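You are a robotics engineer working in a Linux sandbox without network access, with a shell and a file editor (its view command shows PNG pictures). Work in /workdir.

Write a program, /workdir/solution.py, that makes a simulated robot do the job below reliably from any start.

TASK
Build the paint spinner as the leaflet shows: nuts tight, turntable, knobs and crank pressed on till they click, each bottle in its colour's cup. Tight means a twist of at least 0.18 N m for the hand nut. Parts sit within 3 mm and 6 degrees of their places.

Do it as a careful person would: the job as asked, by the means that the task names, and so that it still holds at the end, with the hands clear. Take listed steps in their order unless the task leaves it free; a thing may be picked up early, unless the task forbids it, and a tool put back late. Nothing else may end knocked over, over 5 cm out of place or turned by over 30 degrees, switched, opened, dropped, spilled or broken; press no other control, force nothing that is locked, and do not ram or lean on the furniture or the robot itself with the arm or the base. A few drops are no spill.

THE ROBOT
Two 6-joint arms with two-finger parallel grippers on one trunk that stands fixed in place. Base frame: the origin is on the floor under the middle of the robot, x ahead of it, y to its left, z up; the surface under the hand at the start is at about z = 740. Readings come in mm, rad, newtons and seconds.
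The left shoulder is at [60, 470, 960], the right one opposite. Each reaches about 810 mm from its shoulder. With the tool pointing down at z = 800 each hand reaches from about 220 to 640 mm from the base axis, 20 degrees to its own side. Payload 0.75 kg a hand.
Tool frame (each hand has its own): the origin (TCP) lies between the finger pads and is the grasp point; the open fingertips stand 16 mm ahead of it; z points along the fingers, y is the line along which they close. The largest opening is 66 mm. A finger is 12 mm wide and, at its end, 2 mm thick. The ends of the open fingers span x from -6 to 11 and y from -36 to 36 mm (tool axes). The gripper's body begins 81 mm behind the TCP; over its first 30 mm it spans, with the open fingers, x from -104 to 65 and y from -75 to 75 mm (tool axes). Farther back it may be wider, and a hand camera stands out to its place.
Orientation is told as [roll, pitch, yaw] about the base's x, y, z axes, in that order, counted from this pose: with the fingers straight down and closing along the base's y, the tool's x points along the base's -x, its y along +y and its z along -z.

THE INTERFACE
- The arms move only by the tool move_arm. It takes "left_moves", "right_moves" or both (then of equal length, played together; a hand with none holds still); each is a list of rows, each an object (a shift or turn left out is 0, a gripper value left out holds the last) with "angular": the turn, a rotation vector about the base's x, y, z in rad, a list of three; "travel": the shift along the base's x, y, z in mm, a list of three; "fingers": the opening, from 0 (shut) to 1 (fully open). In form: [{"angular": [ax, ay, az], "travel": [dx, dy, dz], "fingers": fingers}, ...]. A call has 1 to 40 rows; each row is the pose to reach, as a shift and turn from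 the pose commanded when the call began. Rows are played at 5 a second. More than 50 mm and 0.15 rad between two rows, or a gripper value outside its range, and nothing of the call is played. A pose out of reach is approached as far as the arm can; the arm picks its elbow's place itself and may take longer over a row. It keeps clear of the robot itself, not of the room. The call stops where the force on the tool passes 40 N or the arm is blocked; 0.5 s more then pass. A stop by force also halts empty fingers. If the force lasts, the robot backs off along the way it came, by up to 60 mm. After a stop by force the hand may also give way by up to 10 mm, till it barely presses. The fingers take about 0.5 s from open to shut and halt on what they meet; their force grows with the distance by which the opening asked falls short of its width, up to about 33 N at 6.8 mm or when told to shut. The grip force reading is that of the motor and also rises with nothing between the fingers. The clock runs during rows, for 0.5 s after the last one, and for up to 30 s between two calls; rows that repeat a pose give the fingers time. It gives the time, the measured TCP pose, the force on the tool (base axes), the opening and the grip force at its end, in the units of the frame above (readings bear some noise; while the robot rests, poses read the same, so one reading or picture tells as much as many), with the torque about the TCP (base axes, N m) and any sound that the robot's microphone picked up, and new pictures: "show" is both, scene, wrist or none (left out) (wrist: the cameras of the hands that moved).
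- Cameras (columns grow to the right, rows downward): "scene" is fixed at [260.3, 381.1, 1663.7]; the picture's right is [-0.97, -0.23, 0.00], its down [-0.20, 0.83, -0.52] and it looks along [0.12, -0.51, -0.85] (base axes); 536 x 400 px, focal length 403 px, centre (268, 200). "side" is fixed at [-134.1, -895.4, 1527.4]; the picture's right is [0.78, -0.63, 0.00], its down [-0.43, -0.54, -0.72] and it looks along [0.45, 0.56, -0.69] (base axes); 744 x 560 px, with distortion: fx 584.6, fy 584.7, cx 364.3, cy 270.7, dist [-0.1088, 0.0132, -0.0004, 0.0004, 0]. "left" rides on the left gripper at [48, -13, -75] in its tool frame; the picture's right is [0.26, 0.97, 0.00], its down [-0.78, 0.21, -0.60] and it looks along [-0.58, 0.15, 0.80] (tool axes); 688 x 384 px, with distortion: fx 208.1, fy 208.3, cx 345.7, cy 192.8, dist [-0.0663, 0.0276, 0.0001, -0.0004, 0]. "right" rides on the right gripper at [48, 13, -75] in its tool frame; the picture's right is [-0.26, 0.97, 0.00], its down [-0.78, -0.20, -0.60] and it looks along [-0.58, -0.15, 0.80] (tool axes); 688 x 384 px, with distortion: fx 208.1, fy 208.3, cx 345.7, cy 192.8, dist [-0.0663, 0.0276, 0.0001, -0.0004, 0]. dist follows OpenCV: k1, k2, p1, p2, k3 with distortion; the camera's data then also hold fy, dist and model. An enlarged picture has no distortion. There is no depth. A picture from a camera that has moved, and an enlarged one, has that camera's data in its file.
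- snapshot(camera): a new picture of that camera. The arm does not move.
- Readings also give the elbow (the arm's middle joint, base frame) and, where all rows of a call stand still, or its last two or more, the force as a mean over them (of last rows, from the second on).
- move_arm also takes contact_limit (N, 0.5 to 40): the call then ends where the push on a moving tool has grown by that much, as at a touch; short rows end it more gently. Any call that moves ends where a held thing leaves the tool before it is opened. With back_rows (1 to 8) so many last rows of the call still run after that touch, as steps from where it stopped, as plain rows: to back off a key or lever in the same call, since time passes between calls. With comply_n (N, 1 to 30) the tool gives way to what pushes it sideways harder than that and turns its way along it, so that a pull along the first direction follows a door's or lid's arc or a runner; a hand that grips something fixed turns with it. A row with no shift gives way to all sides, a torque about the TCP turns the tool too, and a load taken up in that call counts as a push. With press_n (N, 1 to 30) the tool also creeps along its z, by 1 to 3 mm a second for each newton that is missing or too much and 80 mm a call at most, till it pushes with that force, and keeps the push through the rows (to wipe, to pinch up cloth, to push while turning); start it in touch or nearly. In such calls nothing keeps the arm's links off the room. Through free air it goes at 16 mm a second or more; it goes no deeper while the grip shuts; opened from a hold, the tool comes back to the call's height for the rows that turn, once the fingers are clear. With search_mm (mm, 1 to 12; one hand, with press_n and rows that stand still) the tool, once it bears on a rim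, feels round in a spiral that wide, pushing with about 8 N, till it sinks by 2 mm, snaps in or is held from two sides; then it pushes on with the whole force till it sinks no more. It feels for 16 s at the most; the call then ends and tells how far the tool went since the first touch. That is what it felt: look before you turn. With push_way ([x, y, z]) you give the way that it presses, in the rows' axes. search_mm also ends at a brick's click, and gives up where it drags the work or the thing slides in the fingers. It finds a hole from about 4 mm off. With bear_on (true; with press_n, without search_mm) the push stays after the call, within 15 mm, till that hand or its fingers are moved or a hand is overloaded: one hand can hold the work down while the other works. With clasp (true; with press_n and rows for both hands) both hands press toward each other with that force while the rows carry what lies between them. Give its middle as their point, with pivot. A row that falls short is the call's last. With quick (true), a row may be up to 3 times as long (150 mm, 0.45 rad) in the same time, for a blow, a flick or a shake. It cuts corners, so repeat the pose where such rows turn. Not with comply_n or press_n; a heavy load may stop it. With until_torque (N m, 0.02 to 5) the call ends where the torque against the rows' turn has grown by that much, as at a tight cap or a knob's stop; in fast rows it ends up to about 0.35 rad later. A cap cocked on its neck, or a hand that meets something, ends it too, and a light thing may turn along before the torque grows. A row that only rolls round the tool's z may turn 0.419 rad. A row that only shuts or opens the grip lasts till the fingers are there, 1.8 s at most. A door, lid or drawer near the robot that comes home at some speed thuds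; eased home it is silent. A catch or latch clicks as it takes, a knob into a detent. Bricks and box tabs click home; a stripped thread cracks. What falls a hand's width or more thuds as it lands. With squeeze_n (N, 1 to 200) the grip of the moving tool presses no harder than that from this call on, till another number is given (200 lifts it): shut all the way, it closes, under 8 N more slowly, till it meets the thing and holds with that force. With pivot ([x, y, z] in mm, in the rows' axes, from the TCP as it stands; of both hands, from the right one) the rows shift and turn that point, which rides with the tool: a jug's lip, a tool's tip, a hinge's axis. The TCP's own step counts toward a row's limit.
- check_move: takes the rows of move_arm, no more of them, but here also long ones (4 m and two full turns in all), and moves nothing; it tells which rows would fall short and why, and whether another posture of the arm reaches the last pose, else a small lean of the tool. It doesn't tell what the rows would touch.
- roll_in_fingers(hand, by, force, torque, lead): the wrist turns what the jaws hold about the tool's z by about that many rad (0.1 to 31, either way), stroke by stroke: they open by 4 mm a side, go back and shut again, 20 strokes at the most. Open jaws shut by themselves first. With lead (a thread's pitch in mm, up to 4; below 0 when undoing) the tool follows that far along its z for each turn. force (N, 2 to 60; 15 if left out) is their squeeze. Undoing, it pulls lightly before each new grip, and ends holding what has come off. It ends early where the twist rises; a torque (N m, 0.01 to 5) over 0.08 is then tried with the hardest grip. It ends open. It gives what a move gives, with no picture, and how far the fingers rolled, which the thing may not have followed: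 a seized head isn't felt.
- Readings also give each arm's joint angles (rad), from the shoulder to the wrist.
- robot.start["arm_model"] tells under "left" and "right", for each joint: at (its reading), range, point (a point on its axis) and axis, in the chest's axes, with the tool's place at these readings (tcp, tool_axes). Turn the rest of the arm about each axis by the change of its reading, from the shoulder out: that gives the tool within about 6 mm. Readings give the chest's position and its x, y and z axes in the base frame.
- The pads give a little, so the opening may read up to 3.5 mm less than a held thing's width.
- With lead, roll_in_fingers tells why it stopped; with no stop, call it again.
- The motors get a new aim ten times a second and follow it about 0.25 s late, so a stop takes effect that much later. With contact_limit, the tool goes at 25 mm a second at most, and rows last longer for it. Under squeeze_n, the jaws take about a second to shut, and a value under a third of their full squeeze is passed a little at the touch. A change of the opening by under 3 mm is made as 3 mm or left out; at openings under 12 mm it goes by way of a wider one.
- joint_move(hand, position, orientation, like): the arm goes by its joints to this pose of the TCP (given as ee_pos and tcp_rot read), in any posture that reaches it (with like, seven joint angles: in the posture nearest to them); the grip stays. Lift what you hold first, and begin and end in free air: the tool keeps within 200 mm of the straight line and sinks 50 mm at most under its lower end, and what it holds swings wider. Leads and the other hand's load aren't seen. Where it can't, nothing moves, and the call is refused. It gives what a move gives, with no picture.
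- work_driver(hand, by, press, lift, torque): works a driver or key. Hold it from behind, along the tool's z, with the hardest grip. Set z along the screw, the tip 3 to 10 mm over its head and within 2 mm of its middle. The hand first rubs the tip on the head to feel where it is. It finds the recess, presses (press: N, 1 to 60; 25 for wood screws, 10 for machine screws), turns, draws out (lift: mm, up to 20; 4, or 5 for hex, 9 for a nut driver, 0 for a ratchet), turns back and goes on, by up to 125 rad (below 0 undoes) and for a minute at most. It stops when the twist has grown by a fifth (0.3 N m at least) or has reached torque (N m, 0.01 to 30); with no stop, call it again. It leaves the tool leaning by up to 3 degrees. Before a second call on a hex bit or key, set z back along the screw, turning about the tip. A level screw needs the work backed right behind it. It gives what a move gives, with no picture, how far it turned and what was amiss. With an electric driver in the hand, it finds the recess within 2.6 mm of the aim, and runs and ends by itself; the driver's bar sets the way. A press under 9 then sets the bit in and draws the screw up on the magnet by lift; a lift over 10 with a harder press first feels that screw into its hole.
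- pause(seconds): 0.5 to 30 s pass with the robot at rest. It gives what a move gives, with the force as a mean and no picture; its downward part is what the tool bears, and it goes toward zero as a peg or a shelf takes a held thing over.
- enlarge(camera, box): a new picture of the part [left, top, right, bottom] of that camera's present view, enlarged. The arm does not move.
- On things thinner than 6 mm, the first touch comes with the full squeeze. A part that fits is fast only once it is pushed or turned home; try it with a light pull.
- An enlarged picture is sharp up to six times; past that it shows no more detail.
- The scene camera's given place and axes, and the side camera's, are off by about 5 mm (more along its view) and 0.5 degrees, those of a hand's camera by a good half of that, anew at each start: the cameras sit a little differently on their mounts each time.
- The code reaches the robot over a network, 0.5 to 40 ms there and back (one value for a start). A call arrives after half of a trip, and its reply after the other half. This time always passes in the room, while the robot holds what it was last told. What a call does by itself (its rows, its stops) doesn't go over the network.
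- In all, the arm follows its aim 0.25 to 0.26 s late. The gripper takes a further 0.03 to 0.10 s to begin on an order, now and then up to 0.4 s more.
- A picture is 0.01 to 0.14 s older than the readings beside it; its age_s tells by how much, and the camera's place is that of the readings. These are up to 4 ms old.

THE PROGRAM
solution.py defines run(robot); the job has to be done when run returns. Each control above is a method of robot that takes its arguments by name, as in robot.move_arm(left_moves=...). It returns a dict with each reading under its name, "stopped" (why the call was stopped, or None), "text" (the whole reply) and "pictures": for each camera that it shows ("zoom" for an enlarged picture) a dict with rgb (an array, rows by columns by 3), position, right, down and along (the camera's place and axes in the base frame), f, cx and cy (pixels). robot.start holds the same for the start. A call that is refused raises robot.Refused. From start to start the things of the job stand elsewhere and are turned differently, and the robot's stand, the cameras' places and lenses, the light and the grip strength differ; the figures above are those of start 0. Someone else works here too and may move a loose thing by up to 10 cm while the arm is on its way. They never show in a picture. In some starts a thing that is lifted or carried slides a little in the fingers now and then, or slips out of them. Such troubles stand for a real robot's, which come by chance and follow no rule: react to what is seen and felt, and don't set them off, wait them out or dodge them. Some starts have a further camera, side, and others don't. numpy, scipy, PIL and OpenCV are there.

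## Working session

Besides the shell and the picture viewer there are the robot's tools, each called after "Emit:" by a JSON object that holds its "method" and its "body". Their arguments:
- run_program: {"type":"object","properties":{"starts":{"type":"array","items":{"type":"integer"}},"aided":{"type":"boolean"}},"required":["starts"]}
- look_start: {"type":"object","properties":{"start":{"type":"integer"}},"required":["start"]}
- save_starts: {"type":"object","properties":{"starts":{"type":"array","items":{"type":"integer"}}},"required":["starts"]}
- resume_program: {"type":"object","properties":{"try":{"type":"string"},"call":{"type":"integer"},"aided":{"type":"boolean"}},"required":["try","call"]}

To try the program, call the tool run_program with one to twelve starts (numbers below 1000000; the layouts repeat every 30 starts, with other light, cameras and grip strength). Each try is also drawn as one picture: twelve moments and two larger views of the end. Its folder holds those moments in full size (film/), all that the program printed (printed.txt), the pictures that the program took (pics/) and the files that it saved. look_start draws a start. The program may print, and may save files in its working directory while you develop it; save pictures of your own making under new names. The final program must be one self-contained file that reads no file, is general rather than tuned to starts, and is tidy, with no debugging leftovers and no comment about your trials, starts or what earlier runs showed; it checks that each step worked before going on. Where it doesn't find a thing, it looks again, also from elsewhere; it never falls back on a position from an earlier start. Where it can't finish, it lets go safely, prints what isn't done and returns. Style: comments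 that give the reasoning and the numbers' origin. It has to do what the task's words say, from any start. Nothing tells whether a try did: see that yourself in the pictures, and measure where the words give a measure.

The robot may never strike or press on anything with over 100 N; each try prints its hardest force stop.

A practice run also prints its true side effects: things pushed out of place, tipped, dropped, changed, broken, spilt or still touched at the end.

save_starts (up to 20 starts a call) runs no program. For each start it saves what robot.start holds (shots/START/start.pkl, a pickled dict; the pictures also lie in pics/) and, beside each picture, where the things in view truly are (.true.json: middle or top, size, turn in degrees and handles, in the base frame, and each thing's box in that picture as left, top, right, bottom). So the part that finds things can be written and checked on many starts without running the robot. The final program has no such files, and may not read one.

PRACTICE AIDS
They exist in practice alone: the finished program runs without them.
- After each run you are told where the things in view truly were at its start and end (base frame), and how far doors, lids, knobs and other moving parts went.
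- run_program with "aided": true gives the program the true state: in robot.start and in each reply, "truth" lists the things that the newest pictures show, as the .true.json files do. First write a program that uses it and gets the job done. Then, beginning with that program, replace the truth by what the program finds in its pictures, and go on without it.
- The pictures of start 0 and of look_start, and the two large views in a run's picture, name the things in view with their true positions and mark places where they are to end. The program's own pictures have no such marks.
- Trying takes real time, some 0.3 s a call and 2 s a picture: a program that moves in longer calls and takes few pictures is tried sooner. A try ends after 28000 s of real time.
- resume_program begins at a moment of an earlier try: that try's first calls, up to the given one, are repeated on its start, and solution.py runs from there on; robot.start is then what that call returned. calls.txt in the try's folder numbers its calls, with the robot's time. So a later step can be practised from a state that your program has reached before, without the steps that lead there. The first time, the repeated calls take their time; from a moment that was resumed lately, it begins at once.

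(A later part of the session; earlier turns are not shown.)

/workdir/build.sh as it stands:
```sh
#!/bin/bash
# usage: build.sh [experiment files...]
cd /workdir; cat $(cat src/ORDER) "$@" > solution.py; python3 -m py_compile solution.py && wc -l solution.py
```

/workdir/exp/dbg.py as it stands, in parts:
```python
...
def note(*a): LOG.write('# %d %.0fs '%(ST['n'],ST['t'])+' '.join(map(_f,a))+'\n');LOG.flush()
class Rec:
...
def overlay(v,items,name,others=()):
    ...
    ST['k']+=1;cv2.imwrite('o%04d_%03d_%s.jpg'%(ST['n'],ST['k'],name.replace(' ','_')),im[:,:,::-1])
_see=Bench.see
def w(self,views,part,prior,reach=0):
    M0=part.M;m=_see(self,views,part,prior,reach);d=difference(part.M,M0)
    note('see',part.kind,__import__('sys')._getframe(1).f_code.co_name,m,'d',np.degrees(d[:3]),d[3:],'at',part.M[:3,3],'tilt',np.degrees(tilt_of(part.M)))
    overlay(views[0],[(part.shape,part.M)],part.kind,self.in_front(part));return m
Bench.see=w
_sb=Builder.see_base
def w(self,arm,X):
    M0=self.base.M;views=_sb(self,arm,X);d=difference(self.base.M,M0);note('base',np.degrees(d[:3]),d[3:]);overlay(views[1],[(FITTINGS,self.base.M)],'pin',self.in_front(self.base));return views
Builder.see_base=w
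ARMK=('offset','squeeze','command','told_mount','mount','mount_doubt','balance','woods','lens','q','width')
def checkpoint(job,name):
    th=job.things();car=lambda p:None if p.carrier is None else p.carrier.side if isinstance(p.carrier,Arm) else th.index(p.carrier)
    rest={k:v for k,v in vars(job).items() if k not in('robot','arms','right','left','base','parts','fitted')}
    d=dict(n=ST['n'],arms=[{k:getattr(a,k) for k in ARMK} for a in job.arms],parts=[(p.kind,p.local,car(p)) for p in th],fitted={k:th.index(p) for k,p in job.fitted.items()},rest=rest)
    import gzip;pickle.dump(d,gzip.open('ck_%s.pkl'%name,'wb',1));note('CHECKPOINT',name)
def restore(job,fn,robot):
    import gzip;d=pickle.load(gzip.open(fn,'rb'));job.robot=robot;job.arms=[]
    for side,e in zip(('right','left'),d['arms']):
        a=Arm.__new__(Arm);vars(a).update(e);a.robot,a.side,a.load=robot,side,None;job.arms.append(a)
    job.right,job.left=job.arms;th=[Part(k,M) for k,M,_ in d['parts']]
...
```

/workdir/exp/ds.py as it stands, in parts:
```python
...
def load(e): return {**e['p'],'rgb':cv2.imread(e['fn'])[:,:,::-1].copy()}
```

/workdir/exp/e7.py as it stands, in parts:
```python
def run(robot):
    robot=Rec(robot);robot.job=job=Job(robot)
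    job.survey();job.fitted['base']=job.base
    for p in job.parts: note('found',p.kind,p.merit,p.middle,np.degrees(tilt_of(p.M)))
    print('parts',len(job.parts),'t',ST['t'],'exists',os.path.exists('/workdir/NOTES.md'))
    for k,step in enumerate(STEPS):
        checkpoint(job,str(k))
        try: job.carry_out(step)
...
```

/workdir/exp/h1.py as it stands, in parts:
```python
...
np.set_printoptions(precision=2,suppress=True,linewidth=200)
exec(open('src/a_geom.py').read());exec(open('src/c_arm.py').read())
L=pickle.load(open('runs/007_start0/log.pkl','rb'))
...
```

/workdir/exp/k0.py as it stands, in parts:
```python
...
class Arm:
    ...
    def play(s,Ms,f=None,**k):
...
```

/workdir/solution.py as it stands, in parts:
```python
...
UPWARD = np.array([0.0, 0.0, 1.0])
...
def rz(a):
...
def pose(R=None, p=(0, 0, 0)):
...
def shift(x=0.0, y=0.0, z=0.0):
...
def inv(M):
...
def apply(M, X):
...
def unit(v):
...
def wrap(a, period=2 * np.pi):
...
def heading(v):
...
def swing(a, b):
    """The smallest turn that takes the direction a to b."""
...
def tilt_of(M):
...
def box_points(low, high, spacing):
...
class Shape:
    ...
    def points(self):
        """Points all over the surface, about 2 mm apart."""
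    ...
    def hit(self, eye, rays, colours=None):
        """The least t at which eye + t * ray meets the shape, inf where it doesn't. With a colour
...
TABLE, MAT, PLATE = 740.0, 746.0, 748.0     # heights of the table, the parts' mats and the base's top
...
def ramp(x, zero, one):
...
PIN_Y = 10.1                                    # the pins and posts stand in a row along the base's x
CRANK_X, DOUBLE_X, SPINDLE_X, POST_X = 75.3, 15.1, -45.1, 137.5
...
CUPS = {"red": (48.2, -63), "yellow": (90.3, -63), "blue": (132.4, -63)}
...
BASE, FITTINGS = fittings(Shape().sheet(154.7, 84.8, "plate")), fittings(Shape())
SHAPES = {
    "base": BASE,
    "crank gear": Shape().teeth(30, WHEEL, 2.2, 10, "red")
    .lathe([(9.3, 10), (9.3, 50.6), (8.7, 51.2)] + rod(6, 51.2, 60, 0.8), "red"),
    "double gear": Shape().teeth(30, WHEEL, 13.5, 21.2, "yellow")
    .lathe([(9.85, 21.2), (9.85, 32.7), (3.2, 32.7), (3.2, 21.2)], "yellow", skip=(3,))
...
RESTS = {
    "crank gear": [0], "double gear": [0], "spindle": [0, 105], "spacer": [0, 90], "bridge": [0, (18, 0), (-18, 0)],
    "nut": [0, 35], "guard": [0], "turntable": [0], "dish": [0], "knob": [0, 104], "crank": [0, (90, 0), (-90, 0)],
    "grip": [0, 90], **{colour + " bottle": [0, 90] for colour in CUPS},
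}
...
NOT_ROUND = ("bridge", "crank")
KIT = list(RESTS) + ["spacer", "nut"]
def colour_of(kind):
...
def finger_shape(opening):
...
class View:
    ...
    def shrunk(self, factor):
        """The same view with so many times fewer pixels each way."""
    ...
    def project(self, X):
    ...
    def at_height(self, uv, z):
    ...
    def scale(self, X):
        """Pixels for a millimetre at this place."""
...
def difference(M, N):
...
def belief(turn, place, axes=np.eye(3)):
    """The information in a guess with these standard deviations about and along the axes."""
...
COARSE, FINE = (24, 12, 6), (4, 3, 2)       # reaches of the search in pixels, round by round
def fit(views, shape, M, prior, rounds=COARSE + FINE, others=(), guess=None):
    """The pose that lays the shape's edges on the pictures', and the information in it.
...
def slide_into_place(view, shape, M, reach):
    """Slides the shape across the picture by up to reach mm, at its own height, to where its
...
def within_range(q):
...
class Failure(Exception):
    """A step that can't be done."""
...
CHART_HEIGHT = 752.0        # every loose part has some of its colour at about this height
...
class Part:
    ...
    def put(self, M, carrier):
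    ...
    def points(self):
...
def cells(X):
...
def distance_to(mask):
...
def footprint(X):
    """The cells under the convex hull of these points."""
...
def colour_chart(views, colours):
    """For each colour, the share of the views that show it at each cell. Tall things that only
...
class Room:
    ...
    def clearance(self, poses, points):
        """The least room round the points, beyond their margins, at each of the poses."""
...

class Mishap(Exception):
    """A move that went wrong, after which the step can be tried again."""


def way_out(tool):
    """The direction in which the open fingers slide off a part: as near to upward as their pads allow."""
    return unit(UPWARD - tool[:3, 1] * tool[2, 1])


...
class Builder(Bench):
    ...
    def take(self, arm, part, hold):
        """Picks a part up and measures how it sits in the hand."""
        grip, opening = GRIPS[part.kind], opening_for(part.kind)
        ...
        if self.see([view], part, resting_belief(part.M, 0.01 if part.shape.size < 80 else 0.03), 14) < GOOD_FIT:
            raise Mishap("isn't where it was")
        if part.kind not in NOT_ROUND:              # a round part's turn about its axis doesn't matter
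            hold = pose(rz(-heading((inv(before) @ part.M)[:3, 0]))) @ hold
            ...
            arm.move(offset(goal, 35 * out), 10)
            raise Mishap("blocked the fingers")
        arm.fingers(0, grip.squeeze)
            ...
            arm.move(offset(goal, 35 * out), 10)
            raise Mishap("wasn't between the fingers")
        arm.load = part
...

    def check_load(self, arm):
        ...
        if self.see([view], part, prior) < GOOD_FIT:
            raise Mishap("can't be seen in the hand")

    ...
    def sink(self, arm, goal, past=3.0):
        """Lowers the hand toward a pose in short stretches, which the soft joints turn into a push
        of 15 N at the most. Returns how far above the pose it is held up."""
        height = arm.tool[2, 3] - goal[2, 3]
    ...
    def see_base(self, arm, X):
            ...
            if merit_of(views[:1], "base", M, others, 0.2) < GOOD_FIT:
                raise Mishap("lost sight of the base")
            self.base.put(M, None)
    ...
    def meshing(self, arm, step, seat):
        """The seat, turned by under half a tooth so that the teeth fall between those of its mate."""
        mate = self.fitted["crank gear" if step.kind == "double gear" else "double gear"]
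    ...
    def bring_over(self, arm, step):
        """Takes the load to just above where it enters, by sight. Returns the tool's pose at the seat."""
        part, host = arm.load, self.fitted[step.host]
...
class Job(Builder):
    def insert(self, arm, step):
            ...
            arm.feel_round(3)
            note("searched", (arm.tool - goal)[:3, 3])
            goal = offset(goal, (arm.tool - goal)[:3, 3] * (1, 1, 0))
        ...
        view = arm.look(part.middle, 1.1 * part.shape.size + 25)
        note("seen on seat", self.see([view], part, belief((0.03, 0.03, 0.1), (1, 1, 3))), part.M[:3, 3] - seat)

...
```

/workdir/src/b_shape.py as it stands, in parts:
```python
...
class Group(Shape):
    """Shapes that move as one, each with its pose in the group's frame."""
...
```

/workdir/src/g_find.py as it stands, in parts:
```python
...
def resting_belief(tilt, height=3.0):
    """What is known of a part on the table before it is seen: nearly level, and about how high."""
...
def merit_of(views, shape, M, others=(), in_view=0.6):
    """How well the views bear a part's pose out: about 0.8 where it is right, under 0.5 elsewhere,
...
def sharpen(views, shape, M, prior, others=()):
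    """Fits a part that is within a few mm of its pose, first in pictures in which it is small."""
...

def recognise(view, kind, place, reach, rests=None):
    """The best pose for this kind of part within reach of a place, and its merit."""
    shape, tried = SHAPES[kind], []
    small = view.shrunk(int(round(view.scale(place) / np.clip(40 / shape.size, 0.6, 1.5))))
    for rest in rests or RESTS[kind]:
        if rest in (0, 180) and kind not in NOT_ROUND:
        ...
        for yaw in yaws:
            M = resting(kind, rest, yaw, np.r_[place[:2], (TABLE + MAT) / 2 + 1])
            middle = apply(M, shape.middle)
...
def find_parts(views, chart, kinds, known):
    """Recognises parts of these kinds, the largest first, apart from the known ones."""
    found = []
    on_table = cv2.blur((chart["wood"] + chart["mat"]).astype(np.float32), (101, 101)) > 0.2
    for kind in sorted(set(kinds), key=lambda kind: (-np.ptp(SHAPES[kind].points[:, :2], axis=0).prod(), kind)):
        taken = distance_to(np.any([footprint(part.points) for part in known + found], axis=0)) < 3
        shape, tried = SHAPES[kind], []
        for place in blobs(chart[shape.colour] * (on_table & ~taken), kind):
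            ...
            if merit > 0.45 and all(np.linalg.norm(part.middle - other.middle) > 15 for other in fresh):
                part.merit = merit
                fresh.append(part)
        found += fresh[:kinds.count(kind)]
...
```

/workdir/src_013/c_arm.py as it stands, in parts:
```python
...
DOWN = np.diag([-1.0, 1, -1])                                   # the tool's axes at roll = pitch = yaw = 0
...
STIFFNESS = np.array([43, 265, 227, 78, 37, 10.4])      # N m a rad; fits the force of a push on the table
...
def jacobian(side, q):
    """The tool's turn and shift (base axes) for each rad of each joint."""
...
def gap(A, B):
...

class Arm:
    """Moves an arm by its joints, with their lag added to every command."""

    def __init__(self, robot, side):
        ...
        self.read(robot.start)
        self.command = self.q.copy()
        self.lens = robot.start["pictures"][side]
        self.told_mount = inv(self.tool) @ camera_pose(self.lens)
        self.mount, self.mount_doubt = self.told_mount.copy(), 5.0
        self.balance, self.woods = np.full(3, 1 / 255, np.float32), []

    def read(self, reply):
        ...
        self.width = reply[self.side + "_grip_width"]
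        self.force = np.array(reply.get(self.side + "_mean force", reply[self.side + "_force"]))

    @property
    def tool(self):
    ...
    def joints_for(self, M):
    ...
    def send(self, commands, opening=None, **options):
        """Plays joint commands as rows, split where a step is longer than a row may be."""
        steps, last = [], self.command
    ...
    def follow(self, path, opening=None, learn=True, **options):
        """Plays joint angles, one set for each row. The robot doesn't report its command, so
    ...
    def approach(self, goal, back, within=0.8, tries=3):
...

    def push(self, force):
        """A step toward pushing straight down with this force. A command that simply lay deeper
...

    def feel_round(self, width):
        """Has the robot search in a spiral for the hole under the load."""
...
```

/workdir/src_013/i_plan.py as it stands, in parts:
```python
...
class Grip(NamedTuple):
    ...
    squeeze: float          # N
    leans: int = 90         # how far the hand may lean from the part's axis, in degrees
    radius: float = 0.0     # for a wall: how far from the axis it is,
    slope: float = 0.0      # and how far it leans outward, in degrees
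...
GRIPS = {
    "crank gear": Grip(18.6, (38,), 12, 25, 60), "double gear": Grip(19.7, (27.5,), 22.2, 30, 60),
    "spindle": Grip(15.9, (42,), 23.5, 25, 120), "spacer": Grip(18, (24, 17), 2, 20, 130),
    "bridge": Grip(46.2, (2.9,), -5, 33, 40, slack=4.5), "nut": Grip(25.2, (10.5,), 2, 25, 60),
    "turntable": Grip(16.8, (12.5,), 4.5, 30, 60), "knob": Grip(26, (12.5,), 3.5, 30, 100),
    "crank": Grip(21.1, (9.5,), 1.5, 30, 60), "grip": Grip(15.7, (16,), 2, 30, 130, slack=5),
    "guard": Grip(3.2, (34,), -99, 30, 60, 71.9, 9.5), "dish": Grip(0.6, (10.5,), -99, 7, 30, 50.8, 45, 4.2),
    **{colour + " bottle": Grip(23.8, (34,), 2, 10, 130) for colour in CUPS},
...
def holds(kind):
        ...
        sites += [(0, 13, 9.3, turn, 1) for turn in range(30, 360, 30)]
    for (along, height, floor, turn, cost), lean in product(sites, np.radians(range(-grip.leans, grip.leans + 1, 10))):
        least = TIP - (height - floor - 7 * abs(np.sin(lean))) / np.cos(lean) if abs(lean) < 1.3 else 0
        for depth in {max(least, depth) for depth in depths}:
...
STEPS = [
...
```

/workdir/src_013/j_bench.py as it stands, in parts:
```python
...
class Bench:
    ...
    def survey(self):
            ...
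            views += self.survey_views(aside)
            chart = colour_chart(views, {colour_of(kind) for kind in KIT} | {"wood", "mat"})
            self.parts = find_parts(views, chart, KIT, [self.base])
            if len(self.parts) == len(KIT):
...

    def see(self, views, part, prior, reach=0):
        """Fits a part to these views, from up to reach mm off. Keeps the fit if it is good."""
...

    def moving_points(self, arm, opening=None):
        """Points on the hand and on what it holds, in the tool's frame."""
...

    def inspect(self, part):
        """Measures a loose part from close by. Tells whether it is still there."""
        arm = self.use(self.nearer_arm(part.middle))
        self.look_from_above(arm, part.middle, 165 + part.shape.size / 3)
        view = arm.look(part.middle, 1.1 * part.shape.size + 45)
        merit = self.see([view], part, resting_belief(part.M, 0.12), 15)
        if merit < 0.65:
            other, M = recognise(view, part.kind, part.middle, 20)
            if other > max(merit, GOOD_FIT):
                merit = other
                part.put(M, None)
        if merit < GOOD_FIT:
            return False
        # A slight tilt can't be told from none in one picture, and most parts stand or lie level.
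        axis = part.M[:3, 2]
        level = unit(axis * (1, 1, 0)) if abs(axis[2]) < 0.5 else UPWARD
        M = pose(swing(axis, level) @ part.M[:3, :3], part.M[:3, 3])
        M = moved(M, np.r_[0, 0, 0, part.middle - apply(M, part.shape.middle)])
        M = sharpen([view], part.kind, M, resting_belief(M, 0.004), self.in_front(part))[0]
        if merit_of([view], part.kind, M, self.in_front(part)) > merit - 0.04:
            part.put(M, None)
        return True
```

```bash
cd /workdir
grep -h "feel_round" runs/013_*/log.txt | cut -c1-420
python3 - <<'E'
def sub(f,a,b):
    s=open(f).read();assert s.count(a)==1,(f,a,s.count(a));open(f,'w').write(s.replace(a,b))
f='src/c_arm.py'
sub(f,'''class Arm:
    """Moves''','''class Mishap(Exception):
    """A move that went wrong, after which the step can be tried again."""


class Arm:
    """Moves''')
sub(f,'''        self.force = np.array(reply.get(self.side + "_mean force", reply[self.side + "_force"]))
''','''        self.force = np.array(reply.get(self.side + "_mean force", reply[self.side + "_force"]))
        self.twist = reply[self.side + "_moment"][2]
''')
sub(f,'''        """Plays joint commands as rows, split where a step is longer than a row may be."""''',
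'''        """Plays joint commands as rows, split where a step is longer than a row may be. Returns
        False at a stop that the options asked for; any other stop is a mishap."""''')
sub(f,'''                self.command = self.q.copy()
                return False
''','''                self.command = self.q.copy()
                if not options or "left the tool" in self.reply["stopped"]:
                    raise Mishap(self.reply["stopped"])
                return False
''')
s=open(f).read();a=s.index("    def push(self");b=s.index("    def feel_round")
s=s[:a]+'''    def lead_for(self, force=(0, 0, 0), twist=0.0):
        """How far the joints' commands have to lead for the tool to push and twist this hard."""
        return jacobian(self.side, self.q).T @ np.r_[0, 0, twist, np.divide(force, 1000)] / STIFFNESS

    def push(self, force):
        """A step toward pushing straight down with this force. A command that simply lay deeper
        would push half as hard outward too, so each joint is led by its own share of the load."""
        sideways = self.force[:2] * ramp(np.linalg.norm(self.force[:2]), 2, 6)
        self.send([self.command + self.lead_for(np.r_[0.6 * sideways, np.clip(self.force[2] - force, -8, 12)])] * 3)

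    def bear(self, force):
        """Pushes down with about this force on what the tool or its load stands on."""
        for _ in range(6):
            if abs(self.force[2] - force) > 1.5 + force / 10:
                self.push(force)

    def wiggle(self, bearing, force, twist):
        """Pushes the load to and fro, along the bearing and across it, so that it slides through
        the middle of its play. The force is too small to drag the base."""
        rows = []
        for way, turn in zip(rz(bearing)[:, :2].T, (twist, -twist)):
            rows += [self.command + sign * self.lead_for(force * way, turn) for sign in (1, 1, 1, -1, -1, -1)]
        self.send(rows + [self.command] * 3)

'''+s[b:]
open(f,'w').write(s)

f='src/i_plan.py'
sub(f,'''    leans: int = 90         # how far the hand may lean from the part's axis, in degrees
''','''    leans: int = 90         # how far the hand may lean from the part's axis, in degrees
''')
sub(f,'''    for (along, height, floor, turn, cost), lean in product(sites, np.radians(range(-grip.leans, grip.leans + 1, 10))):
''','''    # Leaning the other way by over 20 degrees, the camera would be too low to see over a wall.
    leans = np.radians(range(-grip.leans, (20 if grip.radius else grip.leans) + 1, 10))
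    for (along, height, floor, turn, cost), lean in product(sites, leans):
''')
sub(f,'"guard": Grip(3.2, (34,), -99, 30, 60, 71.9, 9.5)','"guard": Grip(3.2, (34,), -99, 33, 40, 71.9, 9.5)')

f='src/g_find.py'
sub(f,'''def recognise(view, kind, place, reach, rests=None):
    """The best pose for this kind of part within reach of a place, and its merit."""''','''def recognise(view, kind, place, reach, floor=MAT - 2):
    """The best pose for this kind of part within reach of a place, and its merit."""''')
sub(f,"for rest in rests or RESTS[kind]:","for rest in RESTS[kind]:")
sub(f,"np.r_[place[:2], (TABLE + MAT) / 2 + 1]","np.r_[place[:2], floor]")
sub(f,'''    on_table = cv2.blur((chart["wood"] + chart["mat"]).astype(np.float32), (101, 101)) > 0.2
''','''    on_table = cv2.blur((chart["wood"] + chart["mat"]).astype(np.float32), (121, 121)) > 0.15
''')
sub(f,'''        taken = distance_to(np.any([footprint(part.points) for part in known + found], axis=0)) < 3
''','''        taken = distance_to(np.any([footprint(X) for X in known + [part.points for part in found]], axis=0)) < 3
''')
sub(f,'''apart from the known ones."""''','''apart from the known things' points."""''')
sub(f,"                part.merit = merit\n","")

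f='src/j_bench.py'
s=open(f).read()
s=s.replace('{colour_of(kind) for kind in KIT}','{SHAPES[kind].colour for kind in KIT}').replace("find_parts(views, chart, KIT, [self.base])","find_parts(views, chart, KIT, [self.base.points])")
a=s.index("    def see(self");b=s.index("    def moving_points")
s=s[:a]+'''    def see(self, views, part, prior, loose=None, reach=0):
        """Fits a part to these views, from up to reach mm off, and keeps the fit if it is good.
        Where it is poor, the looser prior gets a try, and is believed if it fits clearly better."""
        shape, others, guess = part.shape, self.in_front(part), part.M
        if reach:
            pixels_a_mm = np.clip(40 / shape.size, 0.6, 1.5)
            guess = slide_into_place(views[0].shrunk(int(round(views[0].scale(part.middle) / pixels_a_mm))), shape, guess, reach)[1]
        M = sharpen(views, shape, guess, prior, others)
        merit = merit_of(views, shape, M, others, 0.2)
        if merit < 0.8 and loose is not None:
            for start in (M, fit(views, shape, guess, loose, (40,) + COARSE, others)[0]):
                N = sharpen(views, shape, sharpen(views, shape, start, loose, others), loose, others)
                other = merit_of(views, shape, N, others, 0.2)
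                if other > merit + 0.1:
                    merit, M = other - 0.08, N
        if merit > GOOD_FIT:
            part.put(M, part.carrier)
        return merit

'''+s[b:]
a=s.index("    def inspect(self")
s=s[:a]+'''    def inspect(self, part):
        """Measures a loose part from close by. Tells whether it is still there."""
        arm, shape = self.use(self.nearer_arm(part.middle)), part.shape
        self.look_from_above(arm, part.middle, 165 + shape.size / 3)
        view = arm.look(part.middle, 1.1 * shape.size + 45)
        merit = self.see([view], part, resting_belief(0.12), reach=15)
        if merit < 0.65:
            other, M = recognise(view, part.kind, part.middle, 20)
            if other > max(merit, GOOD_FIT):
                merit = other
                part.put(M, None)
        if merit < GOOD_FIT:
            return False
        # One picture tells a small part's tilt and height poorly, and most stand or lie level on the floor.
        axis, middle, others = part.M[:3, 2], part.middle, self.in_front(part)
        M = pose(swing(axis, unit(axis * (1, 1, 0)) if abs(axis[2]) < 0.5 else UPWARD) @ part.M[:3, :3])
        above = middle[2] + (apply(M, shape.points) - apply(M, shape.middle))[:, 2].min() - min(self.heights[cells(middle)], MAT)
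        if above < 6:
            middle = view.at_height(view.project(middle), middle[2] - above)
        M = sharpen([view], shape, shift(*(middle - apply(M, shape.middle))) @ M, resting_belief(0.004, 1.5), others)
        if merit_of([view], shape, M, others) > merit - (0.15 if gap(M, part.M)[1] < 0.12 else 0.04):
            part.put(M, None)
        return True

    def views_round(self, X):
        """Four pictures of the table to some 200 mm round a place."""
        arm, views = self.use(self.nearer_arm(X)), []
        for corner in SPINS[3::6]:
            self.look_from_above(arm, X + 70 * corner[:3, 0], 380)
            views.append(arm.look(X + 20 * corner[:3, 0], 420))
        return views

    def locate(self, part):
        """Finds a loose part: where it was last seen, else round that place, else anywhere."""
        X, colour = np.r_[part.middle[:2], CHART_HEIGHT], part.shape.colour
        alike_in_colour = [other.points for other in self.parts if other is not part and other.shape.colour == colour]
        cups = [apply(self.base.M, apply(shift(*place), SHAPES["knob"].points)) for place in CUPS.values()]
        for look in (None, lambda: self.views_round(X), self.survey_views, lambda: self.survey_views(60)):
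            if look:
                views = look()
                found = find_parts(views, colour_chart(views, {colour, "wood", "mat"}), [part.kind], alike_in_colour + cups)
                if not found:
                    continue
                part.put(found[0].M, None)
            if self.inspect(part):
                return
        raise Failure(f"the {part.kind} wasn't found")
'''
open(f,'w').write(s)
E
cat > src/k_hands.py <<'E'


# ---------------------------------------------------------------------------------------------
# Taking parts, setting them down and bringing them to their seats.
# ---------------------------------------------------------------------------------------------

def way_out(tool):
    """The direction in which the open fingers slide off a part: as near to upward as their pads allow."""
    return unit(UPWARD - tool[:3, 1] * tool[2, 1])


def offset(M, d):
    return shift(*d) @ M


OVER = {"bridge": 9.5, "guard": 18}     # these first pass loosely over the spindle, so much higher up
PLATE_RIM = box_points((-154, -84, 0), (154, 84, 1), 40)[::2]


class Builder(Bench):
    def __init__(self, robot):
        super().__init__(robot)
        self.fitted = {}

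    def take(self, arm, part, hold):
        """Picks a part up and measures how it sits in the hand."""
        grip, opening = GRIPS[part.kind], opening_for(part.kind)
        out = way_out(part.M @ hold)
        self.travel(self.use(arm), offset(part.M @ hold, 35 * out), opening)
        before = part.M
        view = arm.look(part.middle, 1.1 * part.shape.size + 35)
        prior = resting_belief(0.005, 1.5) if part.shape.size < 80 else resting_belief(0.03)
        if self.see([view], part, prior, resting_belief(0.05, 5), 14) < GOOD_FIT:
            raise Mishap("isn't where it was")
        if part.kind not in NOT_ROUND:              # a round part's turn about its axis doesn't matter
            hold = pose(rz(-heading((inv(before) @ part.M)[:3, 0]))) @ hold
        goal = part.M @ hold
        arm.approach(offset(goal, 22 * out), 10 * out, within=1.0, tries=2)
        arm.move(goal, 5, learn=False)
        if (arm.tool - goal)[:3, 3] @ out > 3.5:
            raise Mishap("blocked the fingers")
        arm.fingers(0, grip.squeeze)
        if abs(arm.width - grip.width + 1) > 3:
            arm.fingers(opening)
            raise Mishap("wasn't between the fingers")
        arm.load = part
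        part.put(part.M, arm)
        arm.move(raised(arm.tool, 8), 4)
        arm.move(raised(arm.tool, 22), 10)
        self.check_load(arm)

    def check_load(self, arm):
        """Measures how the load sits in the hand. Returns how far it has moved there."""
        part, tool, before = arm.load, arm.tool, arm.load.points
        view = arm.look(part.middle, 1.1 * part.shape.size + 20)
        pads = tool[:3, :3], apply(tool, (0, 0, 8)) - part.M[:3, 3]
        prior = belief(0.006 if part.shape.size < 45 else 0.03, (2.5, 1.5, 2), *pads)
        if self.see([view], part, prior, belief((0.1, 0.25, 0.1), (4, 1.5, 5), *pads)) < GOOD_FIT:
            raise Mishap("can't be seen in the hand")

    def let_go(self, arm, carrier):
        part, arm.load = arm.load, None
        part.put(part.M, carrier)
        arm.fingers(opening_for(part.kind))
        arm.move(offset(arm.tool, 25 * way_out(arm.tool)), 8)

    def sink(self, arm, goal, past=3.0):
        """Lowers the hand toward a pose in short stretches, which the soft joints turn into a push
        of 15 N at the most. Returns how far above the pose it is held up."""
        height = arm.tool[2, 3] - goal[2, 3]
        while True:
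            before, aim = height, max(height - 7, -past)
            arm.move(raised(goal, aim), 3.5, learn=False)
            height = arm.tool[2, 3] - goal[2, 3]
            if height < 1 - past or height > before - 1 or (arm.force[2] > 6 and height > aim + 2):
                return height

    def set_down(self, arm, stops):
        """Puts the load down in the handiest of these poses."""
        part, room = arm.load, self.room()
        tools = np.concatenate([alike(part.kind, M) for M in stops]) @ inv(part.local)
        cost = effort(arm, room, raised(tools, 2), opening_for(part.kind))
        if cost.min() == np.inf:
            cost = effort(arm, room, raised(tools, 8), opening_for(part.kind), 20)
        if cost.min() == np.inf:
            raise Mishap("has no place to be put down")
        self.travel(arm, raised(tools[cost.argmin()], 25))
        self.sink(arm, tools[cost.argmin()], 6 if part.kind != "dish" else 0)
        self.let_go(arm, None)

    def sight_pose(self, arm, goal, X):
        """The nearest pose to one above the goal from which the camera sees the place X, and a
        good part of the base, past the fingers and their load."""
        marks = np.r_[X + np.r_[14 * SPINS[::4, :3, 0], [(0, 0, -12)]], apply(self.base.M, PLATE_RIM)]
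        offsets = [np.r_[far * rz(a)[:2, 0], up] for far in (0, 20, 35, 50, 70, 90, 115) for up in (0, 20, 45)
                   for a in (np.radians(range(0, 360, 30)) if far else [0])]
        poses = np.array([offset(goal, d) for d in sorted(offsets, key=np.linalg.norm)])
        good = within_range(arm.joints_for(poses))
        good &= self.room().clearance(raised(poses, -4), self.moving_points(arm)) > 3
        fingers = finger_shape(arm.width)
        near = [(part.shape, part.M) for part in self.things(arm.load)
                if part.carrier is self.base and np.linalg.norm(part.middle - X) < 130]
        best = []
        for M in poses[good]:
            camera = M @ arm.mount
            eye, seen = camera[:3, 3], apply(inv(camera), marks)
            rays, far = unit(marks - eye), np.linalg.norm(marks - eye, axis=1)
            shown = (abs(seen[:, :2]) < seen[:, 2:] * (1.2, 0.75)).all(1)
            for shape, N in [(fingers, M), (arm.load.shape, M @ arm.load.local)] + near:
                shown &= shape.hit(apply(inv(N), eye), rays @ N[:3, :3]) > far - 22
            best.append((shown[:7].mean() + min(shown[7:].mean(), 0.25), M))
            if best[-1][0] >= 1.25:
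                break
        return max(best, key=lambda b: b[0], default=(0, raised(goal, 45)))[1]

    def see_base(self, view):
        """Measures the base anew, by its own edges and those of the large parts on it."""
        riders = [self.fitted[kind] for kind in ("bridge", "guard") if kind in self.fitted]
        whole = Group([(BASE, np.eye(4))] + [(part.shape, part.local) for part in riders])
        others = [(part.shape, part.M) for part in self.things(self.base, *riders) if part.carrier is not None]
        found = []
        for turn, place, rounds in ((0.03, 6, (6,)), (0.1, 15, COARSE), (0.2, 40, (60, 40) + COARSE)):
            prior = belief((0.005, 0.005, turn), (place, place, 2.5))
            M = sharpen([view], whole, fit([view], whole, self.base.M, prior, rounds, others)[0], prior, others)
            found.append((merit_of([view], whole, M, others, 0.15), M))
            if found[-1][0] > 0.7:
                break
        merit, M = max(found, key=lambda f: f[0])
        if merit < GOOD_FIT:
            raise Mishap("lost sight of the base")
        self.base.put(M, None)
        return merit

    def see_host(self, arm, host, X):
        """Measures the base and, most exactly near the place X, the part that takes the next one."""
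        views = [arm.look(), arm.look(X, 70)]
        self.see_base(views[0])
        if host is self.base:
            prior = belief((0.003, 0.003, 0.004), (1.2, 1.2, 0.8))
            host.put(fit(views, FITTINGS, host.M, prior, (4, 4, 3, 2), self.in_front(host))[0], None)
        else:
            self.see(views[1:], host, belief((0.004, 0.004, 0.1 if host.kind == "crank" else 0.004), (1, 1, 0.7)))
        return views

    def meshing(self, arm, step, seat):
        """The seat, turned by under half a tooth so that the teeth fall between those of its mate."""
        mate = self.fitted["crank gear" if step.kind == "double gear" else "double gear"]
        self.see([arm.look(mate.middle, 125)], mate, belief((0.004, 0.004, 0.1), (0.4, 0.4, 0.4)))
        turn_of = lambda M: heading((inv(self.base.M) @ M)[:3, 0])
        wanted = np.pi / 10 - 3 * (turn_of(mate.M) - np.pi)
        return seat @ pose(rz(wrap(wanted - turn_of(seat), 2 * np.pi / arm.load.shape.tooth_count)))

    def bring_over(self, arm, step):
        """Takes the load to just above where it enters, by sight. Returns the tool's pose at the seat."""
        part, host = arm.load, self.fitted[step.host]
        seats = lambda: seats_for(step, host.M, self.base.M)
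        costs = seat_costs(arm, self.room(), step, seats(), inv(part.local)[None])[0]
        if costs.min() == np.inf:
            costs = seat_costs(arm, self.room(), step._replace(spare=0), seats(), raised(inv(part.local), 4)[None])[0]
        if costs.min() == np.inf:
            raise Mishap("sits badly in the hand")
        seat = seats()[0][costs.argmin()]
        clear = step.entry + OVER.get(step.kind, 0) + 3 - (seat[2, 3] - apply(host.M, step.seat)[2])
        X = apply(host.M, step.seat) + (0, 0, step.entry)
        if step.kind in OVER:
            X = apply(self.base.M, (SPINDLE_X, PIN_Y, 60))
        self.travel(arm, self.sight_pose(arm, raised(seat @ inv(part.local), clear + 8), X))
        self.see_host(arm, host, X)
        self.check_load(arm)
        seat = seats()[0][costs.argmin()]
        if step.kind in ("double gear", "spindle"):
            seat = self.meshing(arm, step, seat)
        self.travel(arm, raised(seat @ inv(part.local), clear + 12))
        self.check_load(arm)
        seat = seat @ pose(rz(0))
        arm.approach(raised(seat @ inv(part.local), clear), 10 * UPWARD)
        return seat @ inv(part.local)
E
cat > src/l_job.py <<'E'


# ---------------------------------------------------------------------------------------------
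# The job.
# ---------------------------------------------------------------------------------------------

CLICKS = ("turntable", "knob", "crank", "grip")
NUT_RUN, NUT_PITCH = 7.0, 1.0       # a nut drops on to its thread so far above its seat
TIGHT = 0.33                        # N m: the 0.18 asked for, and what the joints' friction may take


def longest_run(good):
    """The start and the length of the longest stretch of true values round a ring."""
    edges = np.flatnonzero(np.diff(np.r_[0, good, good, 0]))
    return max(zip(edges[::2], edges[1::2] - edges[::2]), key=lambda run: run[1], default=(0, 0))


class Job(Builder):
    def work_in(self, arm, step, goal):
        """Lowers the load on to its seat, freeing it where it catches. Returns the height left."""
        kind = step.kind
        left = lambda: arm.tool[2, 3] - goal[2, 3]
        home = {"nut": NUT_RUN + 2, "bridge": -9}.get(kind, 5 if kind in CLICKS else 2.5)
        turns = list(np.radians((12, -12, 6, -6, 18)))
        self.sink(arm, goal)
        note("sunk", left(), (arm.tool - goal)[:2, 3])
        for attempt in range(5):
            if left() < home or (kind == "bridge" and attempt and left() < 1.8):
                break
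            if left() > step.entry - 2.5:
                arm.feel_round(3 if kind != "guard" else 5)
                goal = offset(goal, (arm.tool - goal)[:3, 3] * (1, 1, 0))
                note("searched", left())
            elif kind in ("double gear", "spindle"):
                turned = goal @ arm.load.local @ pose(rz(turns[attempt])) @ inv(arm.load.local)
                arm.move(raised(arm.tool, 5), 4, learn=False)
                arm.move(raised(turned, left()), 8, learn=False)
                self.sink(arm, turned)
                note("turned", left())
            else:
                arm.bear(4)
                arm.wiggle(0.7 * attempt, 3 + attempt / 2, 0.2 * (kind == "bridge"))
                note("wiggled", left(), arm.force)
                self.sink(arm, goal)
                note("sunk", left())
        return left()

    def insert(self, arm, step):
        part = arm.load
        goal = self.bring_over(arm, step)
        note("over", (arm.tool - goal)[:3, 3], np.degrees(difference(arm.tool, goal)[:3]))
        if step.kind == "dish":
            note("sunk", self.sink(arm, goal, 0.5))
            self.check_load(arm)
        else:
            height = self.work_in(arm, step, goal)
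            if height > {"nut": NUT_RUN + 3}.get(step.kind, 6 if step.kind in CLICKS else 3):
                raise Mishap("won't go down")
        if step.kind in CLICKS:
            for force in (12, 17, 22, 26, 29, 31, 32):
                arm.push(force)
                note("pressed", force, (arm.tool - goal)[:3, 3], arm.force)
            arm.bear(4)
        self.let_go(arm, self.base)
        seat = apply(self.fitted[step.host].M, step.seat) + (0, 0, NUT_RUN * (step.kind == "nut"))
        part.put(pose(swing(part.M[:3, 2], UPWARD) @ part.M[:3, :3], seat), self.base)
        view = arm.look(part.middle, 1.1 * part.shape.size + 25)
        merit = self.see([view], part, belief((0.01, 0.01, 0.1), (1, 1, 1)), belief(0.1, (3, 3, 6)))
        note("seen on seat", merit, part.M[:3, 3] - seat, np.degrees(tilt_of(part.M)))

    def stroke_for(self, nut, seat):
        """The arm, the hold and the range of turns about the post that give the longest stroke."""
        G, own = holds("nut")
        G, room, options = raised(G, 1.5) @ shift(x=1), self.room(nut), []
        turns = np.array([pose(rz(a)) for a in np.radians(range(0, 360, 5))])
        for arm in self.arms:
            poses = (seat @ turns)[None] @ G[:, None]
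            good = (effort(arm, room, poses, opening_for("nut"), 40) < 2.5) & (arm.joints_for(poses.reshape(-1, 4, 4))[:, 4] > 0.4).reshape(len(G), -1)
            for hold, cost, (first, count) in zip(G, own, map(longest_run, good)):
                middle, half = np.radians(5 * (first + (count - 1) / 2)), min(np.radians(5 * (count - 1) / 2), 2.3)
                options.append((half / (1 + cost), arm, hold, middle + half, middle - half))
        best = max(options, key=lambda option: option[0])
        if best[3] - best[4] < 0.4:
            raise Failure("no hand can turn the nut")
        return best[1:]

    def tighten(self, nut, step):
        seat = lambda: self.base.M @ shift(*step.seat)
        arm, hold, start, end = self.stroke_for(nut, seat())
        note("strokes", arm.side, np.degrees(tilt_of(hold @ pose(DOWN))), start, end)
        opening, turned, snug = opening_for("nut"), 0.0, False
        tool = lambda a: raised(seat(), max(NUT_RUN - turned * NUT_PITCH / 2 / np.pi, 0)) @ pose(rz(a)) @ hold
        arc = lambda a, b, step: [arm.joints_for(tool(c)) for c in np.linspace(a, b, int(abs(b - a) / step) + 2)[1:]]
        angle = lambda: start - (start + 0.5 - heading((inv(seat()) @ arm.tool @ inv(hold))[:3, 0])) % (2 * np.pi) + 0.5
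        self.travel(self.use(arm), raised(tool(start), 30), opening)
        self.see_host(arm, self.base, nut.middle)
        self.see([arm.look(nut.middle, 55)], nut, belief((0.004, 0.004, 0.3), (2, 2, 0.5)))
        step = step._replace(seat=(*nut.local[:2, 3], step.seat[2]))
        arm.approach(raised(tool(start), 18), 10 * UPWARD, within=1.0, tries=2)
        arm.move(tool(start), 5)
        while turned < 2 * np.pi * (NUT_RUN + 6) / NUT_PITCH:
            arm.fingers(0, 33 if snug else 8)
            if snug:
                free = arm.follow(arc(start, max(end, start - 1.5), 0.02), learn=False, until_torque=0.2)
            else:
                free = arm.follow(arc(start, end, 0.13), learn=False, until_torque=0.12)
            turned += start - angle()
            note("stroke", turned, free, arm.twist, arm.width, (arm.tool - tool(angle()))[:3, 3])
            if snug and not free:
                for _ in range(12):
                    arm.send([arm.command + arm.lead_for(twist=min(arm.twist - TIGHT - 0.04, 0))] * 3)
                    note("twist", arm.twist, angle())
                    if arm.twist > TIGHT:
                        arm.fingers(opening)
                        arm.move(raised(arm.tool, 30), 8)
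                        nut.put(seat(), self.base)
                        self.see_base(arm.look())
                        return
            snug = not free
            arm.fingers(opening)
            self.see_base(arm.look())
            arm.follow(arc(angle(), start, 0.13) + [arm.joints_for(tool(start))] * 2)
        arm.move(raised(arm.tool, 30), 8)
        raise Failure("the nut doesn't get tight")

    def fetch(self, step, part, avoid):
        """Gets a part into a hand in a hold that suits its seat, by way of stops if need be."""
        for _ in range(4):
            self.locate(part)
            room = self.room(part)
            seats = seats_for(step, self.fitted[step.host].M, self.base.M)
            askew = part.shape.size < 45 and 0.1 < tilt_of(part.M) < 1.45
            move = plan(self.arms, part, room, self.usable,
                        lambda arm, G: seat_costs(arm, room, step, seats, G).min(1), avoid, askew)
            note("plan", step.kind, move.cost, move.arm.side, np.degrees(tilt_of(part.M)), np.degrees(tilt_of(move.hold @ pose(DOWN))),
                 move.hold[:3, 3], move.stop if move.stop is None else move.stop[:3, 3])
            avoid.append(part.M @ move.hold)
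            self.take(move.arm, part, move.hold)
            avoid.pop()
            if move.stop is None:
                return
            self.set_down(move.arm, [move.stop])
        raise Mishap("was put down again and again")

    def recover(self, part, regrip):
        """Gets the hands clear after a mishap. A part that is still held stays so, unless regrip."""
        for arm in self.arms:
            if arm.load and ("left the tool" in arm.reply["text"] or arm.width < GRIPS[part.kind].width - 3):
                arm.load = None
                part.put(raised(part.M, MAT - part.M[2, 3]), None)
            if arm.tool[2, 3] < PLATE + 130:
                arm.move(offset(arm.tool, (15 if arm.load else 35) * way_out(arm.tool)), 8)
            if arm.load:
                try:
                    self.check_load(arm)
                except Mishap:
                    regrip = True
                if regrip:
                    self.set_down(arm, stops_for(part, part.M, self.room(), self.usable))

    def carry_out(self, step):
        seat = apply(self.fitted[step.host].M, step.seat)
        part = min((part for part in self.parts if part.kind == step.kind and part.carrier is None),
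                   key=lambda part: np.linalg.norm(part.middle - seat))
        avoid = []
        for attempt in range(6):
            try:
                if part.carrier is None:
                    self.fetch(step, part, avoid)
                self.insert(part.carrier, step)
                self.fitted[step.kind] = part
                break
            except Mishap as mishap:
                note("mishap", mishap)
                self.recover(part, attempt % 2)
        else:
            raise Failure(f"the {step.kind} couldn't be fitted")
        if step.kind == "nut":
            self.tighten(part, step)
E
python3 - <<'E'
s=open('/workdir/exp/dbg.py').read()
a=s.index("_see=Bench.see");b=s.index("ARMK=")
s=s[:a]+'''_see=Bench.see
def w(self,views,part,prior,loose=None,reach=0):
    M0=part.M;m=_see(self,views,part,prior,loose,reach);d=difference(part.M,M0)
    note('see',part.kind,__import__('sys')._getframe(1).f_code.co_name,m,'d',np.degrees(d[:3]),d[3:],'at',part.M[:3,3],'tilt',np.degrees(tilt_of(part.M)))
    overlay(views[0],[(part.shape,part.M)],part.kind,self.in_front(part));return m
Bench.see=w
_sb=Builder.see_base
def w(self,view):
    M0=self.base.M
    try: m=_sb(self,view)
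    finally: overlay(view,[(BASE,self.base.M)],'base',self.in_front(self.base))
    d=difference(self.base.M,M0);note('see base',__import__('sys')._getframe(1).f_code.co_name,m,'d',np.degrees(d[:3]),d[3:]);return m
Builder.see_base=w
_sh=Builder.see_host
def w(self,arm,host,X):
    views=_sh(self,arm,host,X)
    if host is self.base: overlay(views[1],[(FITTINGS,self.base.M)],'pin',self.in_front(self.base))
    return views
Builder.see_host=w
'''+s[b:]
s=s.replace("def restore(job,fn,robot):","""def drive(robot,job,first=0,last=99):
    for k,step in list(enumerate(STEPS))[first:last]:
        checkpoint(job,str(k))
        try: job.carry_out(step)
        except Exception as e:
            note(traceback.format_exc());print(step.kind,repr(e)[:150])
            if any(a.load for a in job.arms) or k<6: break
    else: job.park(*job.arms)
    pickle.dump(robot.log,open('log.pkl','wb'))
def resume(robot,run,k,last=99):
    robot=Rec(robot);robot.job=job=Job.__new__(Job);restore(job,f'/workdir/runs/{run}/ck_{k}.pkl',robot);drive(robot,job,k,last)
def restore(job,fn,robot):""")
s=s.replace("a.robot,a.side,a.load=robot,side,None;","a.robot,a.side,a.load,a.reply=robot,side,None,{'text':''};")
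open('/workdir/exp/dbg.py','w').write(s)
open('/workdir/exp/e7.py','w').write('''def run(robot):
    robot=Rec(robot);robot.job=job=Job(robot)
    job.survey();job.fitted['base']=job.base
    for p in job.parts: note('found',p.kind,p.middle,np.degrees(tilt_of(p.M)))
    print('parts',len(job.parts),'t',ST['t'])
    drive(robot,job)
''')
open('/workdir/res.sh','w').write('''#!/bin/bash
# res.sh run checkpoint [last]: builds a solution that resumes there, prints the call number
cd /workdir; echo "def run(robot): resume(robot,'$1',$2,${3:-99})" > exp/r.py; ./build.sh exp/dbg.py exp/r.py; grep "CHECKPOINT $2$" runs/$1/log.txt
''')
E
chmod +x res.sh; sed -i '/seat = seat @ pose(rz(0))/d' src/k_hands.py; ./res.sh 013_start24 6; python3 -m pyflakes solution.py 2>&1 | head
```

```text
239 358s r feel_round<insert r3 [0. 0. 0.] p[ 532.  -179.3  770.8] F[1. 2. 6.] M[ 0.05 -0.23  0.02] w16.5 g20 {'press_n': 8, 'search_mm': 3} stopped in row 3 (right hand): it sank and bears again, or is held from two sides; the commanded pose is now t the right tool went since the first touch: [-2.8, -2.1, -53.8]
2129 solution.py
# 318 455s CHECKPOINT 6
python3.13: No module named pyflakes
```

```bash
cd /workdir && cat > lint.py <<'E'
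import sys,symtable,builtins,ast
f=sys.argv[1] if len(sys.argv)>1 else 'solution.py';src=open(f).read();top=symtable.symtable(src,f,'exec')
G={s.get_name() for s in top.get_symbols() if s.is_assigned() or s.is_imported() or s.is_namespace()}|set(dir(builtins))
used=set()
def walk(t):
    for s in t.get_symbols():
        if s.is_referenced() and (s.is_global() or t is top):
            used.add(s.get_name())
            if s.get_name() not in G: print('undefined',s.get_name(),'in',t.get_name())
    for c in t.get_children(): walk(c)
walk(top)
if len(sys.argv)>2:
    print('unused globals',sorted(G-used-set(dir(builtins))))
    T=ast.parse(src);attrs={n.attr for n in ast.walk(T) if isinstance(n,ast.Attribute) and isinstance(n.ctx,ast.Load)}
    print('unused methods',[m.name for c in T.body if isinstance(c,ast.ClassDef) for m in c.body if isinstance(m,ast.FunctionDef) and m.name not in attrs and not m.name.startswith('__')])
E
sed -i 's/&& wc -l solution.py/\&\& python3 lint.py \&\& wc -l solution.py/' build.sh; ./res.sh 013_start24 6
```

```text
2129 solution.py
# 318 455s CHECKPOINT 6
```

Emit:
{"method": "resume_program", "body": {"try": "013_start24", "call": 318}}

```text
start 24: the program ran to its end; ended at 1781 s after 682 calls; force stops 1, the hardest at 47 N; side effects: none; picture: runs/014_start24/film.png
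truly, at the start (base frame, mm): spinner base middle [519.0, -319.0, 771.0], turned -91.0 degrees; crank gear middle [556.0, -568.0, 776.0], turned -92.0 degrees; double gear middle [441.0, -539.0, 762.0], turned 82.0 degrees; spindle gear middle [482.0, -101.0, 778.0], turned 52.0 degrees; spacer middle [530.0, -125.0, 763.0], turned -62.0 degrees; spacer middle [362.0, -501.0, 763.0], turned -41.0 degrees; gear bridge middle [449.0, -732.0, 762.0], turned -2.0 degrees; splash guard middle [560.0, 44.0, 768.0], turned -92.0 degrees; paper dish middle [343.0, 145.0, 752.0], turned 174.0 degrees; squeeze bottle middle [654.0, -504.0, 778.0], turned -2.0 degrees; squeeze bottle middle [704.0, -611.0, 778.0], turned 44.0 degrees; squeeze bottle middle [314.0, -676.0, 783.0], turned -16.0 degrees; hand nut middle [348.0, -34.0, 753.0], turned 88.0 degrees; hand nut middle [344.0, -591.0, 753.0], turned 48.0 degrees; crank middle [287.0, -581.0, 756.0], turned -111.0 degrees; crank grip middle [389.0, -659.0, 754.0], turned -123.0 degrees
truly, at the end (base frame, mm): spinner base middle [508.0, -324.0, 771.0], turned -91.0 degrees; crank gear middle [517.0, -399.0, 779.0], turned -90.0 degrees; double gear middle [518.0, -339.0, 765.0], turned 120.0 degrees; spindle gear middle [519.0, -279.0, 781.0], turned 0.0 degrees; spacer middle [520.0, -188.0, 766.0], turned -74.0 degrees; spacer middle [517.0, -462.0, 766.0], turned -27.0 degrees; gear bridge middle [519.0, -325.0, 789.0], turned -91.0 degrees; splash guard middle [520.0, -279.0, 811.0], turned 130.0 degrees; paper dish middle [509.0, -652.0, 753.0], turned 163.0 degrees; squeeze bottle middle [445.0, -371.0, 787.0], turned 13.0 degrees; squeeze bottle middle [445.0, -413.0, 787.0], turned 94.0 degrees; squeeze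 bottle middle [444.0, -456.0, 787.0], turned -30.0 degrees; hand nut middle [520.0, -187.0, 796.0], turned 102.0 degrees; hand nut middle [516.0, -461.0, 796.0], turned 29.0 degrees; crank middle [510.0, -410.0, 810.0], turned -125.0 degrees; crank grip middle [690.0, -447.0, 748.0], turned 170.0 degrees
nut Mishap('stopped in row 37 (right hand): the held thing left the tool; the commanded pose is now the measured one')
dish Failure("the dish couldn't be fitted")
```

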